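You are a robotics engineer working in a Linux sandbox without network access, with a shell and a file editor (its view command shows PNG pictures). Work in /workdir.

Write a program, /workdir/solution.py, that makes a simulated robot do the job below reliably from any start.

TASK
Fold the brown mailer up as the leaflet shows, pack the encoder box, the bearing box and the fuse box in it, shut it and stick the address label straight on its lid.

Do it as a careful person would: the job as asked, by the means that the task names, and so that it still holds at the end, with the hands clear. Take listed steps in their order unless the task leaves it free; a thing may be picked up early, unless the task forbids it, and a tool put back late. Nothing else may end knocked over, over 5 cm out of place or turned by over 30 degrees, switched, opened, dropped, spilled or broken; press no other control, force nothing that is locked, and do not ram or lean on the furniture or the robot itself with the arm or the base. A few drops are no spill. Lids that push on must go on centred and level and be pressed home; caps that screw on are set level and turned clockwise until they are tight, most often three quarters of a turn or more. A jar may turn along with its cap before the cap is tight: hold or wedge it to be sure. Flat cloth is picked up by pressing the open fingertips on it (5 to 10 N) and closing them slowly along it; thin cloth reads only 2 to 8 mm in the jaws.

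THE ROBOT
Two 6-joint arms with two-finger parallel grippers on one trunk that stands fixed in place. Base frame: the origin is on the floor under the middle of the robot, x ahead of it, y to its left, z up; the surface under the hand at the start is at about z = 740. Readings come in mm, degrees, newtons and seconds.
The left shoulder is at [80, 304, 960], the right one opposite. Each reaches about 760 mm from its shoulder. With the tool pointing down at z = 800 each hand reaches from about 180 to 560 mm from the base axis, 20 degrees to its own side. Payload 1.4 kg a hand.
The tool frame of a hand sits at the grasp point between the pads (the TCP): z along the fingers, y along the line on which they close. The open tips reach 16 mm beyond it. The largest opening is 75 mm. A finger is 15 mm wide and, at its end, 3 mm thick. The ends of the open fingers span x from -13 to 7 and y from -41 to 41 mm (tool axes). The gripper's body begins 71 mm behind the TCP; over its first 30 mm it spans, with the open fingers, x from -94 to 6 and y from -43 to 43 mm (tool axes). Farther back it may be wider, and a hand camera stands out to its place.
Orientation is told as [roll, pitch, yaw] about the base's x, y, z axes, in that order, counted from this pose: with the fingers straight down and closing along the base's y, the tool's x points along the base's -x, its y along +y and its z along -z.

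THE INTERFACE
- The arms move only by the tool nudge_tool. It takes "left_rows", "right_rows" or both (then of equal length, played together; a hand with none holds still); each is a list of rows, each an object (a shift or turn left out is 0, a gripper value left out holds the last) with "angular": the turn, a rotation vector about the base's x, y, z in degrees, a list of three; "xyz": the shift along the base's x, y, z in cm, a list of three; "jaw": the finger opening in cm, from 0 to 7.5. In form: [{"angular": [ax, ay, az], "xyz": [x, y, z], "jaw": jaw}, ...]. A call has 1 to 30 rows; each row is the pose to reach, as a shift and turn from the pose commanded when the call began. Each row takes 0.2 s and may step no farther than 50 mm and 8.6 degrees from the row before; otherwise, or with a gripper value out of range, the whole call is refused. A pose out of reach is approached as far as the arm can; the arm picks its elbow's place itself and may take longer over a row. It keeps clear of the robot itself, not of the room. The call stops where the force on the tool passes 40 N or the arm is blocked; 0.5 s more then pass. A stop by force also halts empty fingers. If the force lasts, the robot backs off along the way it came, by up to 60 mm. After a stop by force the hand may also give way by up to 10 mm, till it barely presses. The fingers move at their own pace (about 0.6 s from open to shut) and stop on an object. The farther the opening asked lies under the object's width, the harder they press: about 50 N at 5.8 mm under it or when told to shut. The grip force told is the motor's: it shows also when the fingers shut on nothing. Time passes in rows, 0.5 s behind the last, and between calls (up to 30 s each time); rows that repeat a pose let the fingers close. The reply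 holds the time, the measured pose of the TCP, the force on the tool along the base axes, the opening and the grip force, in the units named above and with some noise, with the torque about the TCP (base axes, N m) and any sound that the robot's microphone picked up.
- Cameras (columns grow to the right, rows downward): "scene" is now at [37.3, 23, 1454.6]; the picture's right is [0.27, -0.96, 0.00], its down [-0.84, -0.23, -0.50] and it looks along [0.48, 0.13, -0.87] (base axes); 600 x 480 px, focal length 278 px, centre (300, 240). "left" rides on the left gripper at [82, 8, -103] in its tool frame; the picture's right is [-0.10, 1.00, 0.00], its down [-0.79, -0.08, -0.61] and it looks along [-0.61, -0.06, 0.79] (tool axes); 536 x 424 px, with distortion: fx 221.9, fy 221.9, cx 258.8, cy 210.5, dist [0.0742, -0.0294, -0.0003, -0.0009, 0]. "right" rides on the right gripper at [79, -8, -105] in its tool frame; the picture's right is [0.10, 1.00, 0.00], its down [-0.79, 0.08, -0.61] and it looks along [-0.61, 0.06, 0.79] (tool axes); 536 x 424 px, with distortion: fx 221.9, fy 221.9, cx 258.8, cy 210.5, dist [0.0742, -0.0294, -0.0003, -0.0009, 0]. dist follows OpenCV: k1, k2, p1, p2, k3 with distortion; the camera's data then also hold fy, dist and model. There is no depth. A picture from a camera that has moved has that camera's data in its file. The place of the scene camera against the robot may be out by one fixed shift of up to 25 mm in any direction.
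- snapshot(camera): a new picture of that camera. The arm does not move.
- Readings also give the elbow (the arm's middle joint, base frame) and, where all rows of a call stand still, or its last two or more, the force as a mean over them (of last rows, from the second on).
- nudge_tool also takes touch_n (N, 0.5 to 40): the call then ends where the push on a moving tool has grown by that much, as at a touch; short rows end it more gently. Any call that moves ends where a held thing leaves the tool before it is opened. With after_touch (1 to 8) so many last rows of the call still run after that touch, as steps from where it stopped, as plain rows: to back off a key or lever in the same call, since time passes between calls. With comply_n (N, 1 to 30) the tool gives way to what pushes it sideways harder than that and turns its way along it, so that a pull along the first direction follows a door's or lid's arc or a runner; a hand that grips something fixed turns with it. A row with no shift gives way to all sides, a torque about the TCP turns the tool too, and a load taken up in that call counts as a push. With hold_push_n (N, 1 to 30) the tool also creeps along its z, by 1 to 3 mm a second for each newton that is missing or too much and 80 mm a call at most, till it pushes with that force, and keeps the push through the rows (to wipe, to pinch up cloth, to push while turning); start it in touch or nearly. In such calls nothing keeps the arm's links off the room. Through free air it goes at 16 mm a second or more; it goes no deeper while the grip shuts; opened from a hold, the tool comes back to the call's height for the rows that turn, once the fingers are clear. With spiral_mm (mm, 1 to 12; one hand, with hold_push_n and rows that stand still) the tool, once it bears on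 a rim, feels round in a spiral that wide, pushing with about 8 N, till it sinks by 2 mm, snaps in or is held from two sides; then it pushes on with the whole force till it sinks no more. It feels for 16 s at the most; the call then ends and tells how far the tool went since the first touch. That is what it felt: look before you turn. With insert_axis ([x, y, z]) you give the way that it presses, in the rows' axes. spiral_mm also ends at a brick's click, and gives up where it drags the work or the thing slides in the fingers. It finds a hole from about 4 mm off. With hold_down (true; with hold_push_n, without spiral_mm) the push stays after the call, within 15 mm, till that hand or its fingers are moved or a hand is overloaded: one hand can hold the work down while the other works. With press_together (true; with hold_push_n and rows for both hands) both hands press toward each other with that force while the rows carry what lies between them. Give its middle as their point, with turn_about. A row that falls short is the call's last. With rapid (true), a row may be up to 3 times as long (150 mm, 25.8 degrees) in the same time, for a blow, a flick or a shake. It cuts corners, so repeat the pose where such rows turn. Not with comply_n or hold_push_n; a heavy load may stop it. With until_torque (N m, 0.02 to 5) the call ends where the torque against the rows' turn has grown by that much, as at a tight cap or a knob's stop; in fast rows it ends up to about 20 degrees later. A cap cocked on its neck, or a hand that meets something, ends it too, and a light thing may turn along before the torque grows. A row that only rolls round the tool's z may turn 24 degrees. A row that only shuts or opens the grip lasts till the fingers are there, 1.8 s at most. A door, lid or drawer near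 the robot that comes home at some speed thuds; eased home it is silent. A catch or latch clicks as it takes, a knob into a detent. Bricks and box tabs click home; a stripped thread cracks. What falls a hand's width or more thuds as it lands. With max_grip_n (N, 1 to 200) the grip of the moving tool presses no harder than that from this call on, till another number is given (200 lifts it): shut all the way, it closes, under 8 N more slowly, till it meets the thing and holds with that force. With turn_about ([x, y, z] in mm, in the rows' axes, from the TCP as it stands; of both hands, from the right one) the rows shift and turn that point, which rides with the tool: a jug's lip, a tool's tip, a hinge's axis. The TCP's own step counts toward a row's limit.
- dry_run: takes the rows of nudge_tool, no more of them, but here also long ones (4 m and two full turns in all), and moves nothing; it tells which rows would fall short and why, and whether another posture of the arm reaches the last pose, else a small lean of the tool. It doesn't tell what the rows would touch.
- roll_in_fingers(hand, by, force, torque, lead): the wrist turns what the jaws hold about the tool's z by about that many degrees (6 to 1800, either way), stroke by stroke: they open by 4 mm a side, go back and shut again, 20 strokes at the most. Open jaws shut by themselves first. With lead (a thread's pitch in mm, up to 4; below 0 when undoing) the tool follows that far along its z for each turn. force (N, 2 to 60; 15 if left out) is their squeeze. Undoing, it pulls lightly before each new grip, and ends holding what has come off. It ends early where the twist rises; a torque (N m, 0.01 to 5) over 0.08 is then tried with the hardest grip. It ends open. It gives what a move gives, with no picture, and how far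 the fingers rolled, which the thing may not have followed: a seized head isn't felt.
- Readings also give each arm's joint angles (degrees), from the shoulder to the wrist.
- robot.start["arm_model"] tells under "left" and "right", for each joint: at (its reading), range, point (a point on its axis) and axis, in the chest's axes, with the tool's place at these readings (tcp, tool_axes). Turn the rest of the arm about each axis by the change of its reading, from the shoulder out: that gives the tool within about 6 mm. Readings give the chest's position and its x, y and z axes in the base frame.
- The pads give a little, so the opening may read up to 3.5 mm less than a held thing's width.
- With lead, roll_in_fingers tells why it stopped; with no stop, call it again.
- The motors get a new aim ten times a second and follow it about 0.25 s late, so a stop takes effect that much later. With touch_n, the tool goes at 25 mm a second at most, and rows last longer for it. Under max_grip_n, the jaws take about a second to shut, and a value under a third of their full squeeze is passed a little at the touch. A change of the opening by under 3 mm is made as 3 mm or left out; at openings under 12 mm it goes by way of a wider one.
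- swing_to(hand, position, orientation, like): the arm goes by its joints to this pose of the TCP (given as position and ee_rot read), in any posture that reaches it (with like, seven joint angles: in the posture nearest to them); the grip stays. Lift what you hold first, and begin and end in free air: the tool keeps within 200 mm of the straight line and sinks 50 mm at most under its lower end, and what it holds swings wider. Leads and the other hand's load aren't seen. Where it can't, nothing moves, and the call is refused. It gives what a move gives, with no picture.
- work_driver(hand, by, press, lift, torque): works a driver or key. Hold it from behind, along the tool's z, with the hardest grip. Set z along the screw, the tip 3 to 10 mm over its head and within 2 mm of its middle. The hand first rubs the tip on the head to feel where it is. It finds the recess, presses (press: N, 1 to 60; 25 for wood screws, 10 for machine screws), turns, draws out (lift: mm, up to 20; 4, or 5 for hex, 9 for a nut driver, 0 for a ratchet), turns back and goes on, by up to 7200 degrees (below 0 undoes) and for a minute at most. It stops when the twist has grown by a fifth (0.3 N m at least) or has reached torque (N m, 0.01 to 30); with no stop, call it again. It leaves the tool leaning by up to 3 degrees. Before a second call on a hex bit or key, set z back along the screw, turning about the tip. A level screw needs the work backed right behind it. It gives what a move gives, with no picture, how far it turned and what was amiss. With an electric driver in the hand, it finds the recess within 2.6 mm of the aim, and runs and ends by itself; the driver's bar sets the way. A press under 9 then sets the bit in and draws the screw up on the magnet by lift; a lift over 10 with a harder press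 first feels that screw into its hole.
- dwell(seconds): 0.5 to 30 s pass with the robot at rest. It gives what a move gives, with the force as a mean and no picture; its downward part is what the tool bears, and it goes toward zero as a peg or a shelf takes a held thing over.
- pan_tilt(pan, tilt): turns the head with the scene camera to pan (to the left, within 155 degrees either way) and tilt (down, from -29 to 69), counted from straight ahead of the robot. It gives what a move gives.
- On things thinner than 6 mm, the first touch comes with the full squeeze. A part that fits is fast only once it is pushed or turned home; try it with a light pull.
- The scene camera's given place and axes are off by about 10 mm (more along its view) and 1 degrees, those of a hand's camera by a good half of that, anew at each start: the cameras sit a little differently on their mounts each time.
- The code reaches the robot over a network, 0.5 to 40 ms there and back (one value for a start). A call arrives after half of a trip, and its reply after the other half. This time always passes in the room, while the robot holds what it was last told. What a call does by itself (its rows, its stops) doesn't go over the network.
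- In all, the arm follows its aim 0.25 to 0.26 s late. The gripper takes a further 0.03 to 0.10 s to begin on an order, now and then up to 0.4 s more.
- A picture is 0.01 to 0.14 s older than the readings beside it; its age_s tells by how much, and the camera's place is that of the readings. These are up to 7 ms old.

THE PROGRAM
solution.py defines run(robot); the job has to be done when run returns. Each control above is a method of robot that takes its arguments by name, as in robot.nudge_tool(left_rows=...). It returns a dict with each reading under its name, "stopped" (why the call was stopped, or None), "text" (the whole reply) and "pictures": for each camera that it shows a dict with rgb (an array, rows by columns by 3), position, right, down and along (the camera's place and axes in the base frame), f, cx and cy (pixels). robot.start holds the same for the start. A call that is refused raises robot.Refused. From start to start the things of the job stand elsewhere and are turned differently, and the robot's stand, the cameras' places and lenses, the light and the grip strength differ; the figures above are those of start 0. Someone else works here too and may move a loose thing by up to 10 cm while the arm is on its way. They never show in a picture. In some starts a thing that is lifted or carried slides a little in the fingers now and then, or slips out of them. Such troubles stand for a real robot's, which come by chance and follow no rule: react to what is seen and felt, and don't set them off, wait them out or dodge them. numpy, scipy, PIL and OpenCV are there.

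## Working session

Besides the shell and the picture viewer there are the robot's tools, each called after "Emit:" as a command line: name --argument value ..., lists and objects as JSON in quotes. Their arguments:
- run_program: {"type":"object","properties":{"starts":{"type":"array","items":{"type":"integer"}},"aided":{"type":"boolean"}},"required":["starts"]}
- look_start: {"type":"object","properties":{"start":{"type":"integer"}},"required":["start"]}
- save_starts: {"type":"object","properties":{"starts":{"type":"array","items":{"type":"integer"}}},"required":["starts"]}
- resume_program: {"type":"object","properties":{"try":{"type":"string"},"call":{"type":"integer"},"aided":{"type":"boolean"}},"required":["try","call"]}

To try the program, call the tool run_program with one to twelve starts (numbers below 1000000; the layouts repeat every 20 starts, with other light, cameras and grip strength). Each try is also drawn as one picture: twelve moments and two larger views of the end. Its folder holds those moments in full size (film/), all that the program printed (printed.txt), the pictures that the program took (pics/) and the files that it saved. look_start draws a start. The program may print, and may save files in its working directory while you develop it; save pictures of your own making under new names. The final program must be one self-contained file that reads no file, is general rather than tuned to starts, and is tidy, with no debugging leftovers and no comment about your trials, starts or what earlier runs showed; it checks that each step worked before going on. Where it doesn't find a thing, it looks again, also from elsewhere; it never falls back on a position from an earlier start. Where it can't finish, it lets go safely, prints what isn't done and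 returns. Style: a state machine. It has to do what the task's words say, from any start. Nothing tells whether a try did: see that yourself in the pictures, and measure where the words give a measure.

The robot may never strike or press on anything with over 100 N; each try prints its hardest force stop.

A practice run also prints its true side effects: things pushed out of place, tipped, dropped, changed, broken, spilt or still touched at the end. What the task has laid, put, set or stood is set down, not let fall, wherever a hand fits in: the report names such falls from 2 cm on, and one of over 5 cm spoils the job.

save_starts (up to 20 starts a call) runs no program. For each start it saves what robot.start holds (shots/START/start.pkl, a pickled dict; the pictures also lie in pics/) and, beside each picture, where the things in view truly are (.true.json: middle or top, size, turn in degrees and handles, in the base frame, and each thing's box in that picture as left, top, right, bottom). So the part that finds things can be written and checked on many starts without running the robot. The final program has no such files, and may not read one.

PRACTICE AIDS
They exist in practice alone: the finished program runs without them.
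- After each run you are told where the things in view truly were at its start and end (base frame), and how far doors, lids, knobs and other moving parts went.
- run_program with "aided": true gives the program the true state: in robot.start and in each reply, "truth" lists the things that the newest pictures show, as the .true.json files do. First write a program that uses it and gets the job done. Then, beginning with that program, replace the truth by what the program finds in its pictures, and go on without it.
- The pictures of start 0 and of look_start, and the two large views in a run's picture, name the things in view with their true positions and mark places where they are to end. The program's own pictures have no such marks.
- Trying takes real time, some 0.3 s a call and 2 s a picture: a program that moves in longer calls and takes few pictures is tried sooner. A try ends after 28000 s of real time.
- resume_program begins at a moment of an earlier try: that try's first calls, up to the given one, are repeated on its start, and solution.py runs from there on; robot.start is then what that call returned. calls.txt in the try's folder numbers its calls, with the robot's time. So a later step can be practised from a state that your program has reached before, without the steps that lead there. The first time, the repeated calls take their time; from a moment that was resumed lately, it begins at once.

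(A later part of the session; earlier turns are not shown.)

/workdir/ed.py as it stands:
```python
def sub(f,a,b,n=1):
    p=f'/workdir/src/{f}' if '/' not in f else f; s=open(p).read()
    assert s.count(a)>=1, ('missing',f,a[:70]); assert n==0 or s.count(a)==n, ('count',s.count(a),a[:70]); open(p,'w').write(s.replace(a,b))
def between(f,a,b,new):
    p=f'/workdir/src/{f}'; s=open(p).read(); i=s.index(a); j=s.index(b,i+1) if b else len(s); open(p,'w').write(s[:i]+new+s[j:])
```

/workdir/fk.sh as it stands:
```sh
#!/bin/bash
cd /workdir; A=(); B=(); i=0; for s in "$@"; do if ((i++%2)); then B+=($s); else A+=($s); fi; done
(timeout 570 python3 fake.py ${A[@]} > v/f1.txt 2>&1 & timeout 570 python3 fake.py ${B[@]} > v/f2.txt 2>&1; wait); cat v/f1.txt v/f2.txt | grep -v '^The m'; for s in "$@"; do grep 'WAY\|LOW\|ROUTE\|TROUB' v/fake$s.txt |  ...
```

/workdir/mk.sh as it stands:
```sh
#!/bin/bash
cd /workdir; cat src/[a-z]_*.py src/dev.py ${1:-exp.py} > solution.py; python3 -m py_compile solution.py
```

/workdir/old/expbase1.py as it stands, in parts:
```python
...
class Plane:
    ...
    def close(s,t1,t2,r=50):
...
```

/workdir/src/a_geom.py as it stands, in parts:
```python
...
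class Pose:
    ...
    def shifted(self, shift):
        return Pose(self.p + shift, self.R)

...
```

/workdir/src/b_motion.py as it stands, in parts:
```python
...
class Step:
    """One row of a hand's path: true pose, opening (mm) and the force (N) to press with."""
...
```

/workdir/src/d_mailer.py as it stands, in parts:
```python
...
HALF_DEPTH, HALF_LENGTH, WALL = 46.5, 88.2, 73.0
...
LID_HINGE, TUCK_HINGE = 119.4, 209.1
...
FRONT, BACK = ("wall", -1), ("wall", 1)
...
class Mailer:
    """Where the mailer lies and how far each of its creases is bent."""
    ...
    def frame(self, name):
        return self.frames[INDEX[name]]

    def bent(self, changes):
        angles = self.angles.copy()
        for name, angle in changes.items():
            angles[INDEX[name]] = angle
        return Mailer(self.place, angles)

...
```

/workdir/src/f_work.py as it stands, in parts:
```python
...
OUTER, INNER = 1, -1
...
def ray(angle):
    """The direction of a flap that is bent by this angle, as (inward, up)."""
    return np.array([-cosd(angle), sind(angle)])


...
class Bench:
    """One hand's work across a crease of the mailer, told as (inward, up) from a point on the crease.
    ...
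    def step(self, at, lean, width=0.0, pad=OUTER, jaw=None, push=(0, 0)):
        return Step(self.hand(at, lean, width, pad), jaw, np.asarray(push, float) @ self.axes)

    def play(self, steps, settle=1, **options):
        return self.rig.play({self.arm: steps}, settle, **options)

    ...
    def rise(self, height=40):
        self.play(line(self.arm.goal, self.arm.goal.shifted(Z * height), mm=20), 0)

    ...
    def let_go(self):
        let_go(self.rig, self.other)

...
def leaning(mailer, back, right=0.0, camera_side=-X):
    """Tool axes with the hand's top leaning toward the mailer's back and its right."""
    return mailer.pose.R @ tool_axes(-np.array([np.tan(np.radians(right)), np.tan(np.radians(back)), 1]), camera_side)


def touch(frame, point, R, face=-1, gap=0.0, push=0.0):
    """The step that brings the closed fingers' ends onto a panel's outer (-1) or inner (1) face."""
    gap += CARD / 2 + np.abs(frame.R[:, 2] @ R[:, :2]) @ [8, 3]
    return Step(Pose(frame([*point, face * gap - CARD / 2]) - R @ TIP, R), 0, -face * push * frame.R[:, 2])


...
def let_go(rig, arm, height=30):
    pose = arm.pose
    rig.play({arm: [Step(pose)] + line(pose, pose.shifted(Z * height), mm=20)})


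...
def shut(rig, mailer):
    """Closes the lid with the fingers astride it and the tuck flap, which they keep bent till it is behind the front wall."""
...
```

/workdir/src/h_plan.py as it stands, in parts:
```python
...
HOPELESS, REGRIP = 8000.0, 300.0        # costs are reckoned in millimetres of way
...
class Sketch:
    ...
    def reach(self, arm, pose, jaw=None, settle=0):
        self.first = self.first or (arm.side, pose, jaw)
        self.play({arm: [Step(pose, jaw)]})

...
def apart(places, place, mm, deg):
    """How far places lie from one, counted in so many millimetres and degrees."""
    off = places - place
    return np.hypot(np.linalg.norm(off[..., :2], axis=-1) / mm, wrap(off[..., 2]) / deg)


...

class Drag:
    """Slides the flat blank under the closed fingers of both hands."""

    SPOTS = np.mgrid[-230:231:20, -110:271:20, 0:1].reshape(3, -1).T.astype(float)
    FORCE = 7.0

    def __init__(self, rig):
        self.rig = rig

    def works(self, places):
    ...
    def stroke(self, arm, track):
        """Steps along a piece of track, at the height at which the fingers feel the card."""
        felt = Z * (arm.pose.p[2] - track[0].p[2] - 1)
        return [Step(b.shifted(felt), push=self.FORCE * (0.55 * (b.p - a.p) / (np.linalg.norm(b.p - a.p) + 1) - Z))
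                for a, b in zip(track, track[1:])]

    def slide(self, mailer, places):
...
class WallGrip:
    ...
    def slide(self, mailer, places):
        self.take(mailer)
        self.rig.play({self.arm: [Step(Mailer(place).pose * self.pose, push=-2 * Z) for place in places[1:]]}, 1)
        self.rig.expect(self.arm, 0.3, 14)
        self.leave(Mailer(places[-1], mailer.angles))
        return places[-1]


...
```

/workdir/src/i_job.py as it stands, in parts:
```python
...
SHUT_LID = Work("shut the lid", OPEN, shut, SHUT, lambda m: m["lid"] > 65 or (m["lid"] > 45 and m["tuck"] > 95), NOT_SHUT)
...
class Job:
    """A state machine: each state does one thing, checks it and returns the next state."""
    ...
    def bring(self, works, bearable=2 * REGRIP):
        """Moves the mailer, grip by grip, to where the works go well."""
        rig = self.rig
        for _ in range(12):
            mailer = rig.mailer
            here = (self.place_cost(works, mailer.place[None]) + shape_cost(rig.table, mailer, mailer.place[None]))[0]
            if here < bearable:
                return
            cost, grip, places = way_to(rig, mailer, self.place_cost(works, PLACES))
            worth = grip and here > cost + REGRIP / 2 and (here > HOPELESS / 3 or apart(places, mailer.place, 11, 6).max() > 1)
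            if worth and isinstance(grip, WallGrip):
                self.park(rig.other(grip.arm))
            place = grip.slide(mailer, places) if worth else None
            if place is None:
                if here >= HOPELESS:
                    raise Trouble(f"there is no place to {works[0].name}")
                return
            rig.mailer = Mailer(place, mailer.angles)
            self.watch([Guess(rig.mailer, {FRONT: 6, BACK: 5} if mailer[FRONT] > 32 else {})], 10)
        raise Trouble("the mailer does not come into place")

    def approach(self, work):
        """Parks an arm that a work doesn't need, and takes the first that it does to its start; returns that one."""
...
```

```bash
cd /workdir && cat runs/168_start26/log.txt | cut -c1-170
```

```text
== shut  call 711 t=1196 real=0 M[402.  48. -56.] F=89 B=89 Lid=-55 T=64 Lo=90 Lt=90 Li=89 Lfe=89 Lbe=89 Lw=94 Ro=90 Rt=90 Ri=89 Rfe=89 Rbe=89 Rw=92
 [715] GLANCE True d[  -1.5    5.8 -359.9]
 [717] shut: l[-1,161,156] e[-1,1,0] w70.4  |l 
 [718] follow: l[-3,103,156] e[0,-4,-8] w70.4 M[402.  47. -57.] B=90 Lid=-34 T=87 |l f-:T-1
 [719] follow: l[-3,68,148] e[-1,-3,-5] w70.6 M[402.  47. -57.] Lid=-16 T=97 |l f-:T0
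 [720] follow: l[-3,56,136] e[-1,2,0] w70.6 M[402.  47. -57.] Lid=-9 T=110 |l f-:T0
 [721] follow: l[-3,51,127] e[-1,2,-2] w65.0 M[402.  47. -57.] Lid=-6 T=127 |l f-:T-0
 [722] follow: l[-5,37,133] e[-3,-1,-1] w38.5 M[400.  45. -57.] Lid=-9 T=128 |l f-:T1 f+:Lid-1
 [723] follow: l[-5,20,129] e[-3,-4,3] w38.5 M[394.  42. -58.] Lid=8 T=127 |l f-:T1 f+:Lid-0
 [724] MID (array([-5.5, -4.7, -0.7]), 11, 126) (array([-8., -6., -2.]), np.float64(7.5), np.float64(127.2))
 [725] follow: l[-3,36,134] e[0,3,1] w38.7 M[398.  40. -58.] Lid=-10 |l f-:T0 f+:Lid-2
 [726] follow: l[-3,41,132] e[1,-5,3] w65.7 M[398.  40. -58.] Lid=-14 T=116 |l f-:T1
 [727] follow: l[-2,47,145] e[2,-4,8] w68.8 M[398.  40. -58.] Lid=-17 T=102 |l f-:T0
 [728] follow: l[-1,63,154] e[2,-5,0] w68.8 M[398.  40. -58.] Lid=-21 T=94 |l f-:T-0
 [729] follow: l[-4,103,163] e[0,-1,-1] w68.8 M[398.  40. -58.] T=74 |l 
!! TROUBLE shut the lid has not followed the fingers
 [730] free_hands: l[-15,113,227] e[0,1,0] w74.7  |l 
 [735] SEE 3v 1125/1155 d[-2.6  5.1  1.1] Lid=-20/-22
== shut  call 735 t=1230 real=59 M[398.  40. -58.] F=89 B=90 Lid=-22 T=74 Lo=90 Lt=90 Li=89 Lfe=89 Lbe=89 Lw=94 Ro=90 Rt=90 Ri=89 Rfe=89 Rbe=89 Rw=92
 [742] GLANCE True d[  -2.1    5.1 -359. ]
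 [744] shut: l[-2,82,169] e[-2,1,-2] w69.7  |l 
 [745] follow: l[-3,63,157] e[-3,-2,-3] w69.7 M[398.  40. -58.] Lid=-14 T=81 |l f-:T0
 [746] follow: l[-3,54,146] e[-3,-6,-5] w69.8 M[398.  40. -58.] Lid=-12 T=97 |l f-:T1
 [747] follow: l[-4,52,131] e[-3,-2,-6] w69.8 M[398.  40. -58.] Lid=-9 T=117 |l f-:T1
 [748] follow: l[-4,50,124] e[-4,1,-5] w67.1 M[398.  40. -58.] Lid=-6 T=128 |l f-:T0
 [749] follow: l[-4,37,133] e[-4,-3,-1] w36.4 M[393.  37. -58.] T=130 |l f-:T1 f+:Lid-0
 [750] follow: l[-5,17,129] e[-4,-4,2] w38.0 M[393.  36. -58.] Lid=13 T=124 |l f-:T1 f+:Lid1
 [751] MID (array([-3.4, -2.5,  0.2]), 15, 126) (array([-5., -4.,  0.]), np.float64(13.4), np.float64(124.5))
 [752] follow: l[-4,-6,113] e[-4,-3,2] w38.2 M[393.  36. -58.] Lid=36 |l f-:T1 f+:Lid-1
 [753] follow: l[-3,-13,101] e[-2,-2,0] w38.0 M[394.  36. -58.] Lid=49 |l f-:T1 f+:Lid-0
 [754] follow: l[-3,-18,89] e[-2,-2,1] w38.2 M[394.  36. -58.] Lid=60 |l f-:T1 f+:Lid-1
 [755] follow: l[-1,-20,94] e[2,8,5] w49.9 M[398.  36. -57.] Lid=54 T=111 |l f+:Lid-0
 [756] follow: l[-1,-26,94] e[2,9,5] w62.5 M[397.  36. -57.] Lid=56 |l f+:Lid1
 [757] follow: l[-1,-33,91] e[1,11,3] w74.7 M[397.  36. -57.] Lid=65 T=108 |l f+:Lid0
 [758] follow: l[-1,-38,81] e[2,9,2] w74.5 M[397.  36. -57.] Lid=80 T=98 |l f+:Lid0
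 [759] follow: l[-1,-39,74] e[2,8,1] w74.5 M[397.  36. -57.] Lid=89 T=91 |l f+:Lid0
 [760] shut: l[-3,-41,72] e[0,6,-1] w74.7 M[397.  36. -57.] Lid=92 T=88 |l f+:Lid-0
 [761] rise: l[5,-44,137] e[6,2,4] w74.5 M[394.  37. -56.] T=89 |l 
 [766] SEE 3v 1136/1165 d[-1.7  5.7  0.7] Lid=88/91 Lw=90/94 Rw=90/92
 [773] GLANCE True d[  -3.3    5.6 -359.5]
 [775] press_lid: l[-3,-27,70] e[-3,-1,-2] w0.0  |l f-:Lid-0 f+:Lid-0
 [776] press_lid: l[-4,-26,70] e[-4,-1,-2] w0.0  |l f-:Lid-0 f+:Lid-0
 [777] let_go<press_lid: l[1,-23,111] e[5,3,1] w0.0  |l 
 [785] SEE 3v 1192/1226 d[-2.5  5.7  0.8] Lid=85/91! Lw=90/94 Rw=90/92
== peel  call 785 t=1298 real=167 M[394.  37. -56.] F=89 B=91 Lid=91 T=88 Lo=90 Lt=90 Li=89 Lfe=89 Lbe=89 Lw=94 Ro=90 Rt=91 Ri=89 Rfe=89 Rbe=89 Rw=92
END peel 13 3 t=1298 M[394.  37. -56.] F=89 B=91 Lid=91 T=88 Lo=90 Lt=90 Li=89 Lfe=89 Lbe=89 Lw=94 Ro=90 Rt=91 Ri=89 Rfe=89 Rbe=89 Rw=92
```

```bash
cd /workdir && cat > e1.py <<'E'
Job.MOST_TRIES=4; DEV['stop']='peel'
N=[0]
def bad(rig,mailer):
    if N[0] or not isinstance(rig,Rig): return shut(rig,mailer)
    N[0]=1
    on=lambda a,gap=0,push=0: touch(mailer.bent({"lid":a}).frame("lid"),(0,TUCK_HINGE-25),leaning(mailer,np.interp(a,(-55,0,90),(30,35,10)),-25),-1,gap,push)
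    bench=Bench(rig,mailer,(0,HALF_DEPTH),Y,-X,28)
    ridge=lambda lid: np.array([0,WALL])+(TUCK_HINGE-LID_HINGE)*ray(90+lid)
    tk=lambda lid,t,gap=0,push=0: bench.step(ridge(lid)+30*ray(90+lid+t)+(2+gap)*ray(lid+t),20,0,INNER,0,push*ray(180+lid+t))
    rig.reach(rig.left,tk(-55,64,20).pose,0); bench.play([tk(-55,64,10)]+[tk(a,68,0,1) for a in np.linspace(-55,20,12)])
    bench.rise(40)
    rig.reach(rig.left,on(-15,25).pose,0); rig.play({rig.left:[on(a,0,2) for a in np.linspace(-15,84,18)]},2); let_go(rig,rig.left,80)
SHUT_LID.act=bad
E
./mk.sh e1.py
```

```text
(no output)
```

Emit:
resume_program --try "162_start26" --call 711 --aided true

```text
start 26: the program ran to its end; ended at 1361 s after 104 calls; force stops 0; side effects: none; picture: runs/169_start26/film.png
truly, at the start (base frame, mm): brown mailer middle [438.0, -82.0, 741.0], turned 167.0 degrees; encoder box middle [616.0, 113.0, 748.0], turned -177.0 degrees; brown mailer inside top [437.0, -86.0, 743.0], turned 167.0 degrees; bearing box middle [374.0, 143.0, 748.0], turned -168.0 degrees; fuse box middle [271.0, 299.0, 748.0], turned 92.0 degrees; address label middle [411.0, -498.0, 815.0], turned -108.0 degrees; brown mailer right back ear middle [317.0, -138.0, 741.0], turned to 0.0 degrees (shut 90.0, open 0.0); brown mailer right outer wall middle [316.0, -54.0, 741.0], turned to -0.0 degrees (shut 90.0, open 0.0); brown mailer right wall top middle [278.0, -45.0, 741.0], turned to -0.0 degrees (shut 90.0, open 0.0); brown mailer right lid wing middle [301.0, -218.0, 741.0], turned to 0.0 degrees (shut 90.0, open 0.0); brown mailer right inner wall middle [240.0, -36.0, 741.0], turned to -0.0 degrees (shut 90.0, open 0.0); brown mailer back wall middle [420.0, -163.0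, 741.0], turned to -0.0 degrees (shut 90.0, open 0.0); brown mailer lid middle [401.0, -242.0, 741.0], turned to -0.0 degrees (shut 90.0, open 0.0); brown mailer right front ear middle [354.0, 21.0, 741.0], turned to -0.0 degrees (shut 90.0, open 0.0); brown mailer front wall middle [457.0, -2.0, 741.0], turned to -0.0 degrees (shut 90.0, open 0.0); brown mailer tuck flap middle [384.0, -318.0, 741.0], turned to -0.0 degrees (shut 90.0, open 0.0)
truly, at the end (base frame, mm): brown mailer middle [396.0, 39.0, 741.0], turned -47.0 degrees; address label middle [411.0, -498.0, 815.0], turned -108.0 degrees; brown mailer left wall top middle [338.0, 101.0, 814.0], turned to 90.9 degrees (shut 90.0, open 0.0); brown mailer left lid wing middle [347.0, 96.0, 786.0], turned to 93.0 degrees (shut 90.0, open 0.0); brown mailer left outer wall middle [336.0, 104.0, 778.0], turned to 89.6 degrees (shut 90.0, open 0.0); brown mailer left inner wall middle [341.0, 98.0, 779.0], turned to 88.5 degrees (shut 90.0, open 0.0); brown mailer right wall top middle [454.0, -24.0, 814.0], turned to 90.7 degrees (shut 90.0, open 0.0); brown mailer lid middle [396.0, 39.0, 812.0], turned to 91.5 degrees (shut 90.0, open 0.0); brown mailer front wall middle [362.0, 7.0, 778.0], turned to 89.3 degrees (shut 90.0, open 0.0); brown mailer tuck flap middle [364.0, 9.0, 778.0], turned to 88.1 degrees (shut 90.0, open 0.0); brown mailer right front ear middle [434.0, -42.0, 777.0], turned to 89.4 degrees (shut 90.0, open 0.0); brown mailer right lid wing middle [450.0, -15.0, 786.0], turned to 92.4 degrees (shut 90.0, open 0.0); brown mailer right inner wall middle [451.0, -21.0, 779.0], turned to 88.8 degrees (shut 90.0, open 0.0); brown mailer right outer wall middle [456.0, -26.0, 778.0], turned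 to 89.6 degrees (shut 90.0, open 0.0); brown mailer back wall middle [430.0, 70.0, 778.0], turned to 91.0 degrees (shut 90.0, open 0.0)
truly, parts that move: brown mailer right back ear turns from 90 (shut) to 0 (open) degrees: 0 at the start, 0 to 89.4 on the way, 89.4 at the end; brown mailer right outer wall turns from 90 (shut) to 0 (open) degrees: -0 at the start, -0 to 89.6 on the way, 89.6 at the end; brown mailer right wall top turns from 90 (shut) to 0 (open) degrees: -0 at the start, -0 to 90.7 on the way, 90.7 at the end; brown mailer right lid wing turns from 90 (shut) to 0 (open) degrees: 0 at the start, 0 to 92.4 on the way, 92.4 at the end; brown mailer right inner wall turns from 90 (shut) to 0 (open) degrees: -0 at the start, -0 to 89.2 on the way, 88.8 at the end; brown mailer back wall turns from 90 (shut) to 0 (open) degrees: -0 at the start, -0 to 91.1 on the way, 91 at the end; brown mailer lid turns from 90 (shut) to 0 (open) degrees: -0 at the start, -67.2 to 91.5 on the way, 91.5 at the end; brown mailer right front ear turns from 90 (shut) to 0 (open) degrees: -0 at the start, -0 to 89.4 on the way, 89.4 at the end
restored /workdir/runs/168_start26/ck_711_shut.pkl 0.0
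shut: failed to shut the lid
END peel 13 3 t=1361 M[396.  39. -47.] F=89 B=91 Lid=92 T=88 Lo=90 Lt=91 Li=88 Lfe=89 Lbe=89 Lw=93 Ro=90 Rt=91 Ri=89 Rfe=89 Rbe=89 Rw=92
```

```bash
cd /workdir && cat runs/169_start26/log.txt | cut -c1-170 | grep -v follow | head -70
```

```text
== shut  call 711 t=1196 real=0 M[402.  48. -56.] F=89 B=89 Lid=-55 T=64 Lo=90 Lt=90 Li=89 Lfe=89 Lbe=89 Lw=94 Ro=90 Rt=90 Ri=89 Rfe=89 Rbe=89 Rw=92
   WAY cost 343 best goal 11@[380.  45. -50.] ('WallGrip', 'right', array([ 34. , -46.5,  65.5])) [ 380.   45. -410.]
 [714] take_wall: r[30,-48,51] e[0,-1,1] w13.9  |r 
 [715] take_wall: r[29,-47,51] e[-1,0,1] w2.9 M[403.  48. -56.] F=90 |r f-:F-0 f+:F0@[-21,0,2]
 [716] slide: r[30,-48,50] e[1,11,0] w2.9 M[394.  46. -52.] t1  |r f-:F-1@[-22,-1,2] f+:F1
 [717] leave_wall: r[30,-47,96] e[0,0,1] w33.8 M[394.  45. -52.]  |r 
 [722] SEE 3v 1086/1127 d[-2.7  5.8  1.1] F=88/89 Rw=95/92
   WAY cost 326 best goal 11@[380.  45. -50.] ('WallGrip', 'right', array([ 34. , -46.5,  65.5])) [ 380.   45. -410.]
 [725] take_wall: r[31,-47,52] e[1,0,2] w14.0  |r 
 [726] take_wall: r[31,-46,51] e[0,1,1] w2.9 M[394.  46. -52.]  |r f-:F0 f+:F-0@[-22,0,3]
 [727] slide: r[30,-48,51] e[2,9,1] w2.9 M[393.  45. -51.] t1  |r f-:F-2@[6,-2,-7] f+:F1
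 [728] leave_wall: r[31,-50,95] e[1,-1,-1] w33.8  |r 
 [733] SEE 3v 1093/1134 d[-3.2  5.3  0.8] F=88/89 Rw=95/92
 [737] GLANCE True d[  -2.9    5.5 -359.6]
 [739] bad: l[-2,-13,156] e[-3,0,-3] w0.0 M[392.  45. -51.] B=91 Lid=23 T=72 |l f-:T1 f+:T-1
 [740] rise: l[5,-9,202] e[4,4,3] w0.0 M[392.  45. -51.] Lid=4 T=69 |l 
   ROUTE left penalty [0] ends [20. -8.]
 [742] bad: l[-5,-18,81] e[-6,-2,-2] w0.0 M[392.  45. -51.] Lid=83 T=64 |l f-:Lid1 f+:Lid0
 [743] let_go<bad: l[-3,-11,162] e[4,1,1] w0.0 M[389.  40. -49.] Lid=36 |l 
 [751] SEE 3v 1043/1103 d[-2.3  4.6  0.6] F=88/90 Lid=38/36 T=62/64 Rw=94/92
!! TROUBLE shut failed to shut the lid
 [756] SEE 3v 1059/1113 d[-2.   4.7  0.5] F=87/90 T=62/64 Rw=94/92
== shut  call 756 t=1270 real=112 M[389.  40. -49.] F=90 B=91 Lid=36 T=64 Lo=90 Lt=90 Li=89 Lfe=89 Lbe=89 Lw=94 Ro=90 Rt=90 Ri=89 Rfe=89 Rbe=89 Rw=92
 [759] GLANCE True d[  -1.1    5.3 -359.1]
 [761] press<lift_lid: l[-87,-33,72] e[0,0,2] w0.0 M[392.  38. -49.]  |l f-:Lo-0 f-:Lt-1 f-:Lfe2 f+:Lo-2 f+:Lt-2 f+:Lfe2
 [763] lift_lid: r[12,135,112] e[0,-11,-13] w0.0 M[392.  38. -49.] B=87 Lid=-67 T=50 |r f-:T-0
 [764] lift_lid: r[11,33,185] e[1,0,0] w0.0 M[393.  38. -49.] B=89 Lid=-17 T=55 |r 
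 [765] lift_lid: r[11,4,231] e[1,4,8] w0.0  |r 
 [766] let_go<lift_lid: l[-81,-29,105] e[5,4,3] w0.0  |l 
 [771] SEE 3v 1126/1196 d[-1.8  4.   1.1] F=88/90 Lid=-19/-17 T=56/55 Rw=94/92
 [775] GLANCE True d[  -2.4    5.  -359.1]
 [777] shut: l[-1,90,174] e[-1,1,-3] w70.2  |l 
 [784] MID (array([-0.7, -0.1,  0.3]), 25, 126) (array([-1., -1.,  0.]), np.float64(24.9), np.float64(112.8))
 [793] shut: l[-3,-42,72] e[1,7,-1] w74.5  |l f+:Lid0
 [794] rise: l[2,-46,137] e[5,2,3] w74.5 M[396.  39. -47.]  |l 
 [799] SEE 3v 1107/1165 d[-2.   4.3  0.4] Lw=90/93 Rw=90/92
 [806] GLANCE True d[  -2.7    5.5 -359.5]
 [808] press_lid: l[-4,-27,71] e[-3,-1,-2] w0.0  |l f-:Lid-0 f+:Lid-0
 [809] press_lid: l[-4,-26,70] e[-3,0,-2] w0.0  |l f-:Lid0 f+:Lid-0
 [810] let_go<press_lid: l[0,-24,112] e[3,1,2] w0.0  |l 
 [815] SEE 3v 1116/1177 d[-2.   5.8  0.6] Lid=88/92 Lw=90/93 Rw=90/92
== peel  call 815 t=1361 real=271 M[396.  39. -47.] F=89 B=91 Lid=92 T=88 Lo=90 Lt=91 Li=88 Lfe=89 Lbe=89 Lw=93 Ro=90 Rt=91 Ri=89 Rfe=89 Rbe=89 Rw=92
END peel 13 3 t=1361 M[396.  39. -47.] F=89 B=91 Lid=92 T=88 Lo=90 Lt=91 Li=88 Lfe=89 Lbe=89 Lw=93 Ro=90 Rt=91 Ri=89 Rfe=89 Rbe=89 Rw=92
```

```bash
cd /workdir && cat > /tmp/p.py <<'E'
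from ed import *
sub('h_plan.py','''        self.rig.play({self.arm: [Step(Mailer(place).pose * self.pose, push=-2 * Z) for place in places[1:]]}, 1)
''','''        track = [Mailer(place).pose * self.pose for place in places]
        self.rig.play({self.arm: [Step(b, push=1.2 * onward(a, b) - 2 * Z) for a, b in zip(track, track[1:])]}, 1)
''')
sub('h_plan.py','''        return [Step(b.shifted(felt), push=self.FORCE * (0.55 * (b.p - a.p) / (np.linalg.norm(b.p - a.p) + 1) - Z))
                for a, b in zip(track, track[1:])]
''','''        return [Step(b.shifted(felt), push=self.FORCE * (0.55 * onward(a, b) - Z)) for a, b in zip(track, track[1:])]
''')
sub('h_plan.py','''class Drag:
''','''def onward(a, b):
    """The direction from one pose to the next, fading where they are close."""
    return (b.p - a.p) / (np.linalg.norm(b.p - a.p) + 1)


class Drag:
''')
sub('i_job.py','''if mailer[FRONT] > 32 else {})], 10)
''','''if mailer[FRONT] > 32 else {})], 10)
            if here < HOPELESS / 3 and apart(rig.mailer.place, mailer.place, 4, 2) < 1:
                return
''')
E
PYTHONPATH=. python3 /tmp/p.py; ./fk.sh 3 5 | tail -5; ./mk.sh exp.py; cp -r src old/src_170
```

```text
3:  ROUTE left penalty [0] ends [20. -9.]
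5:  ROUTE right penalty [2055. 0.] ends [ 6. 20.]
5:  ROUTE right penalty [2055. 0.] ends [ 6. 20.]
5:  ROUTE left penalty [3036.] ends [20. 20.]
5:  ROUTE left penalty [0] ends [20. -9.]
```

```bash
cd /workdir && cat fk.sh; ./fk.sh 3 2>&1 | grep -v ROUTE | tail -5; ./mk.sh exp.py; tail -3 solution.py
```

```text
#!/bin/bash
cd /workdir; A=(); B=(); i=0; for s in "$@"; do if ((i++%2)); then B+=($s); else A+=($s); fi; done
(timeout 570 python3 fake.py ${A[@]} > v/f1.txt 2>&1 & timeout 570 python3 fake.py ${B[@]} > v/f2.txt 2>&1; wait); cat v/f1.txt v/f2.txt | grep -v '^The m'; for s in "$@"; do grep 'WAY\|LOW\|ROUTE\|TROUB' v/fake$s.txt | sed 's/array//; s/  */ /g' | awk -v s=$s '/WAY/{split($0,a," "); if (a[6]+0<400) next} {print s": "$0}' | cut -c1-150; done
TROUBLE shut the lid has not followed the fingers
3: !! TROUBLE shut the lid has not followed the fingers
        if m and t: rig.t0=Mailer(t.place+0,t.angles)
    return m
Job.MOST_TRIES=4
```

```bash
cd /workdir && cat v/f1.txt | tail -5; tail -3 v/fake3.txt | cut -c1-200
```

```text
TROUBLE shut the lid has not followed the fingers
3 shut 13 t=797 cpu=29 calls=380 ways 8 LOW 0 ROUTE 3
 [379] follow: l[0,70,153] e[0,0,0] w70.0 
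 [380] follow: l[0,106,164] e[0,0,0] w70.0 
!! TROUBLE shut the lid has not followed the fingers
```

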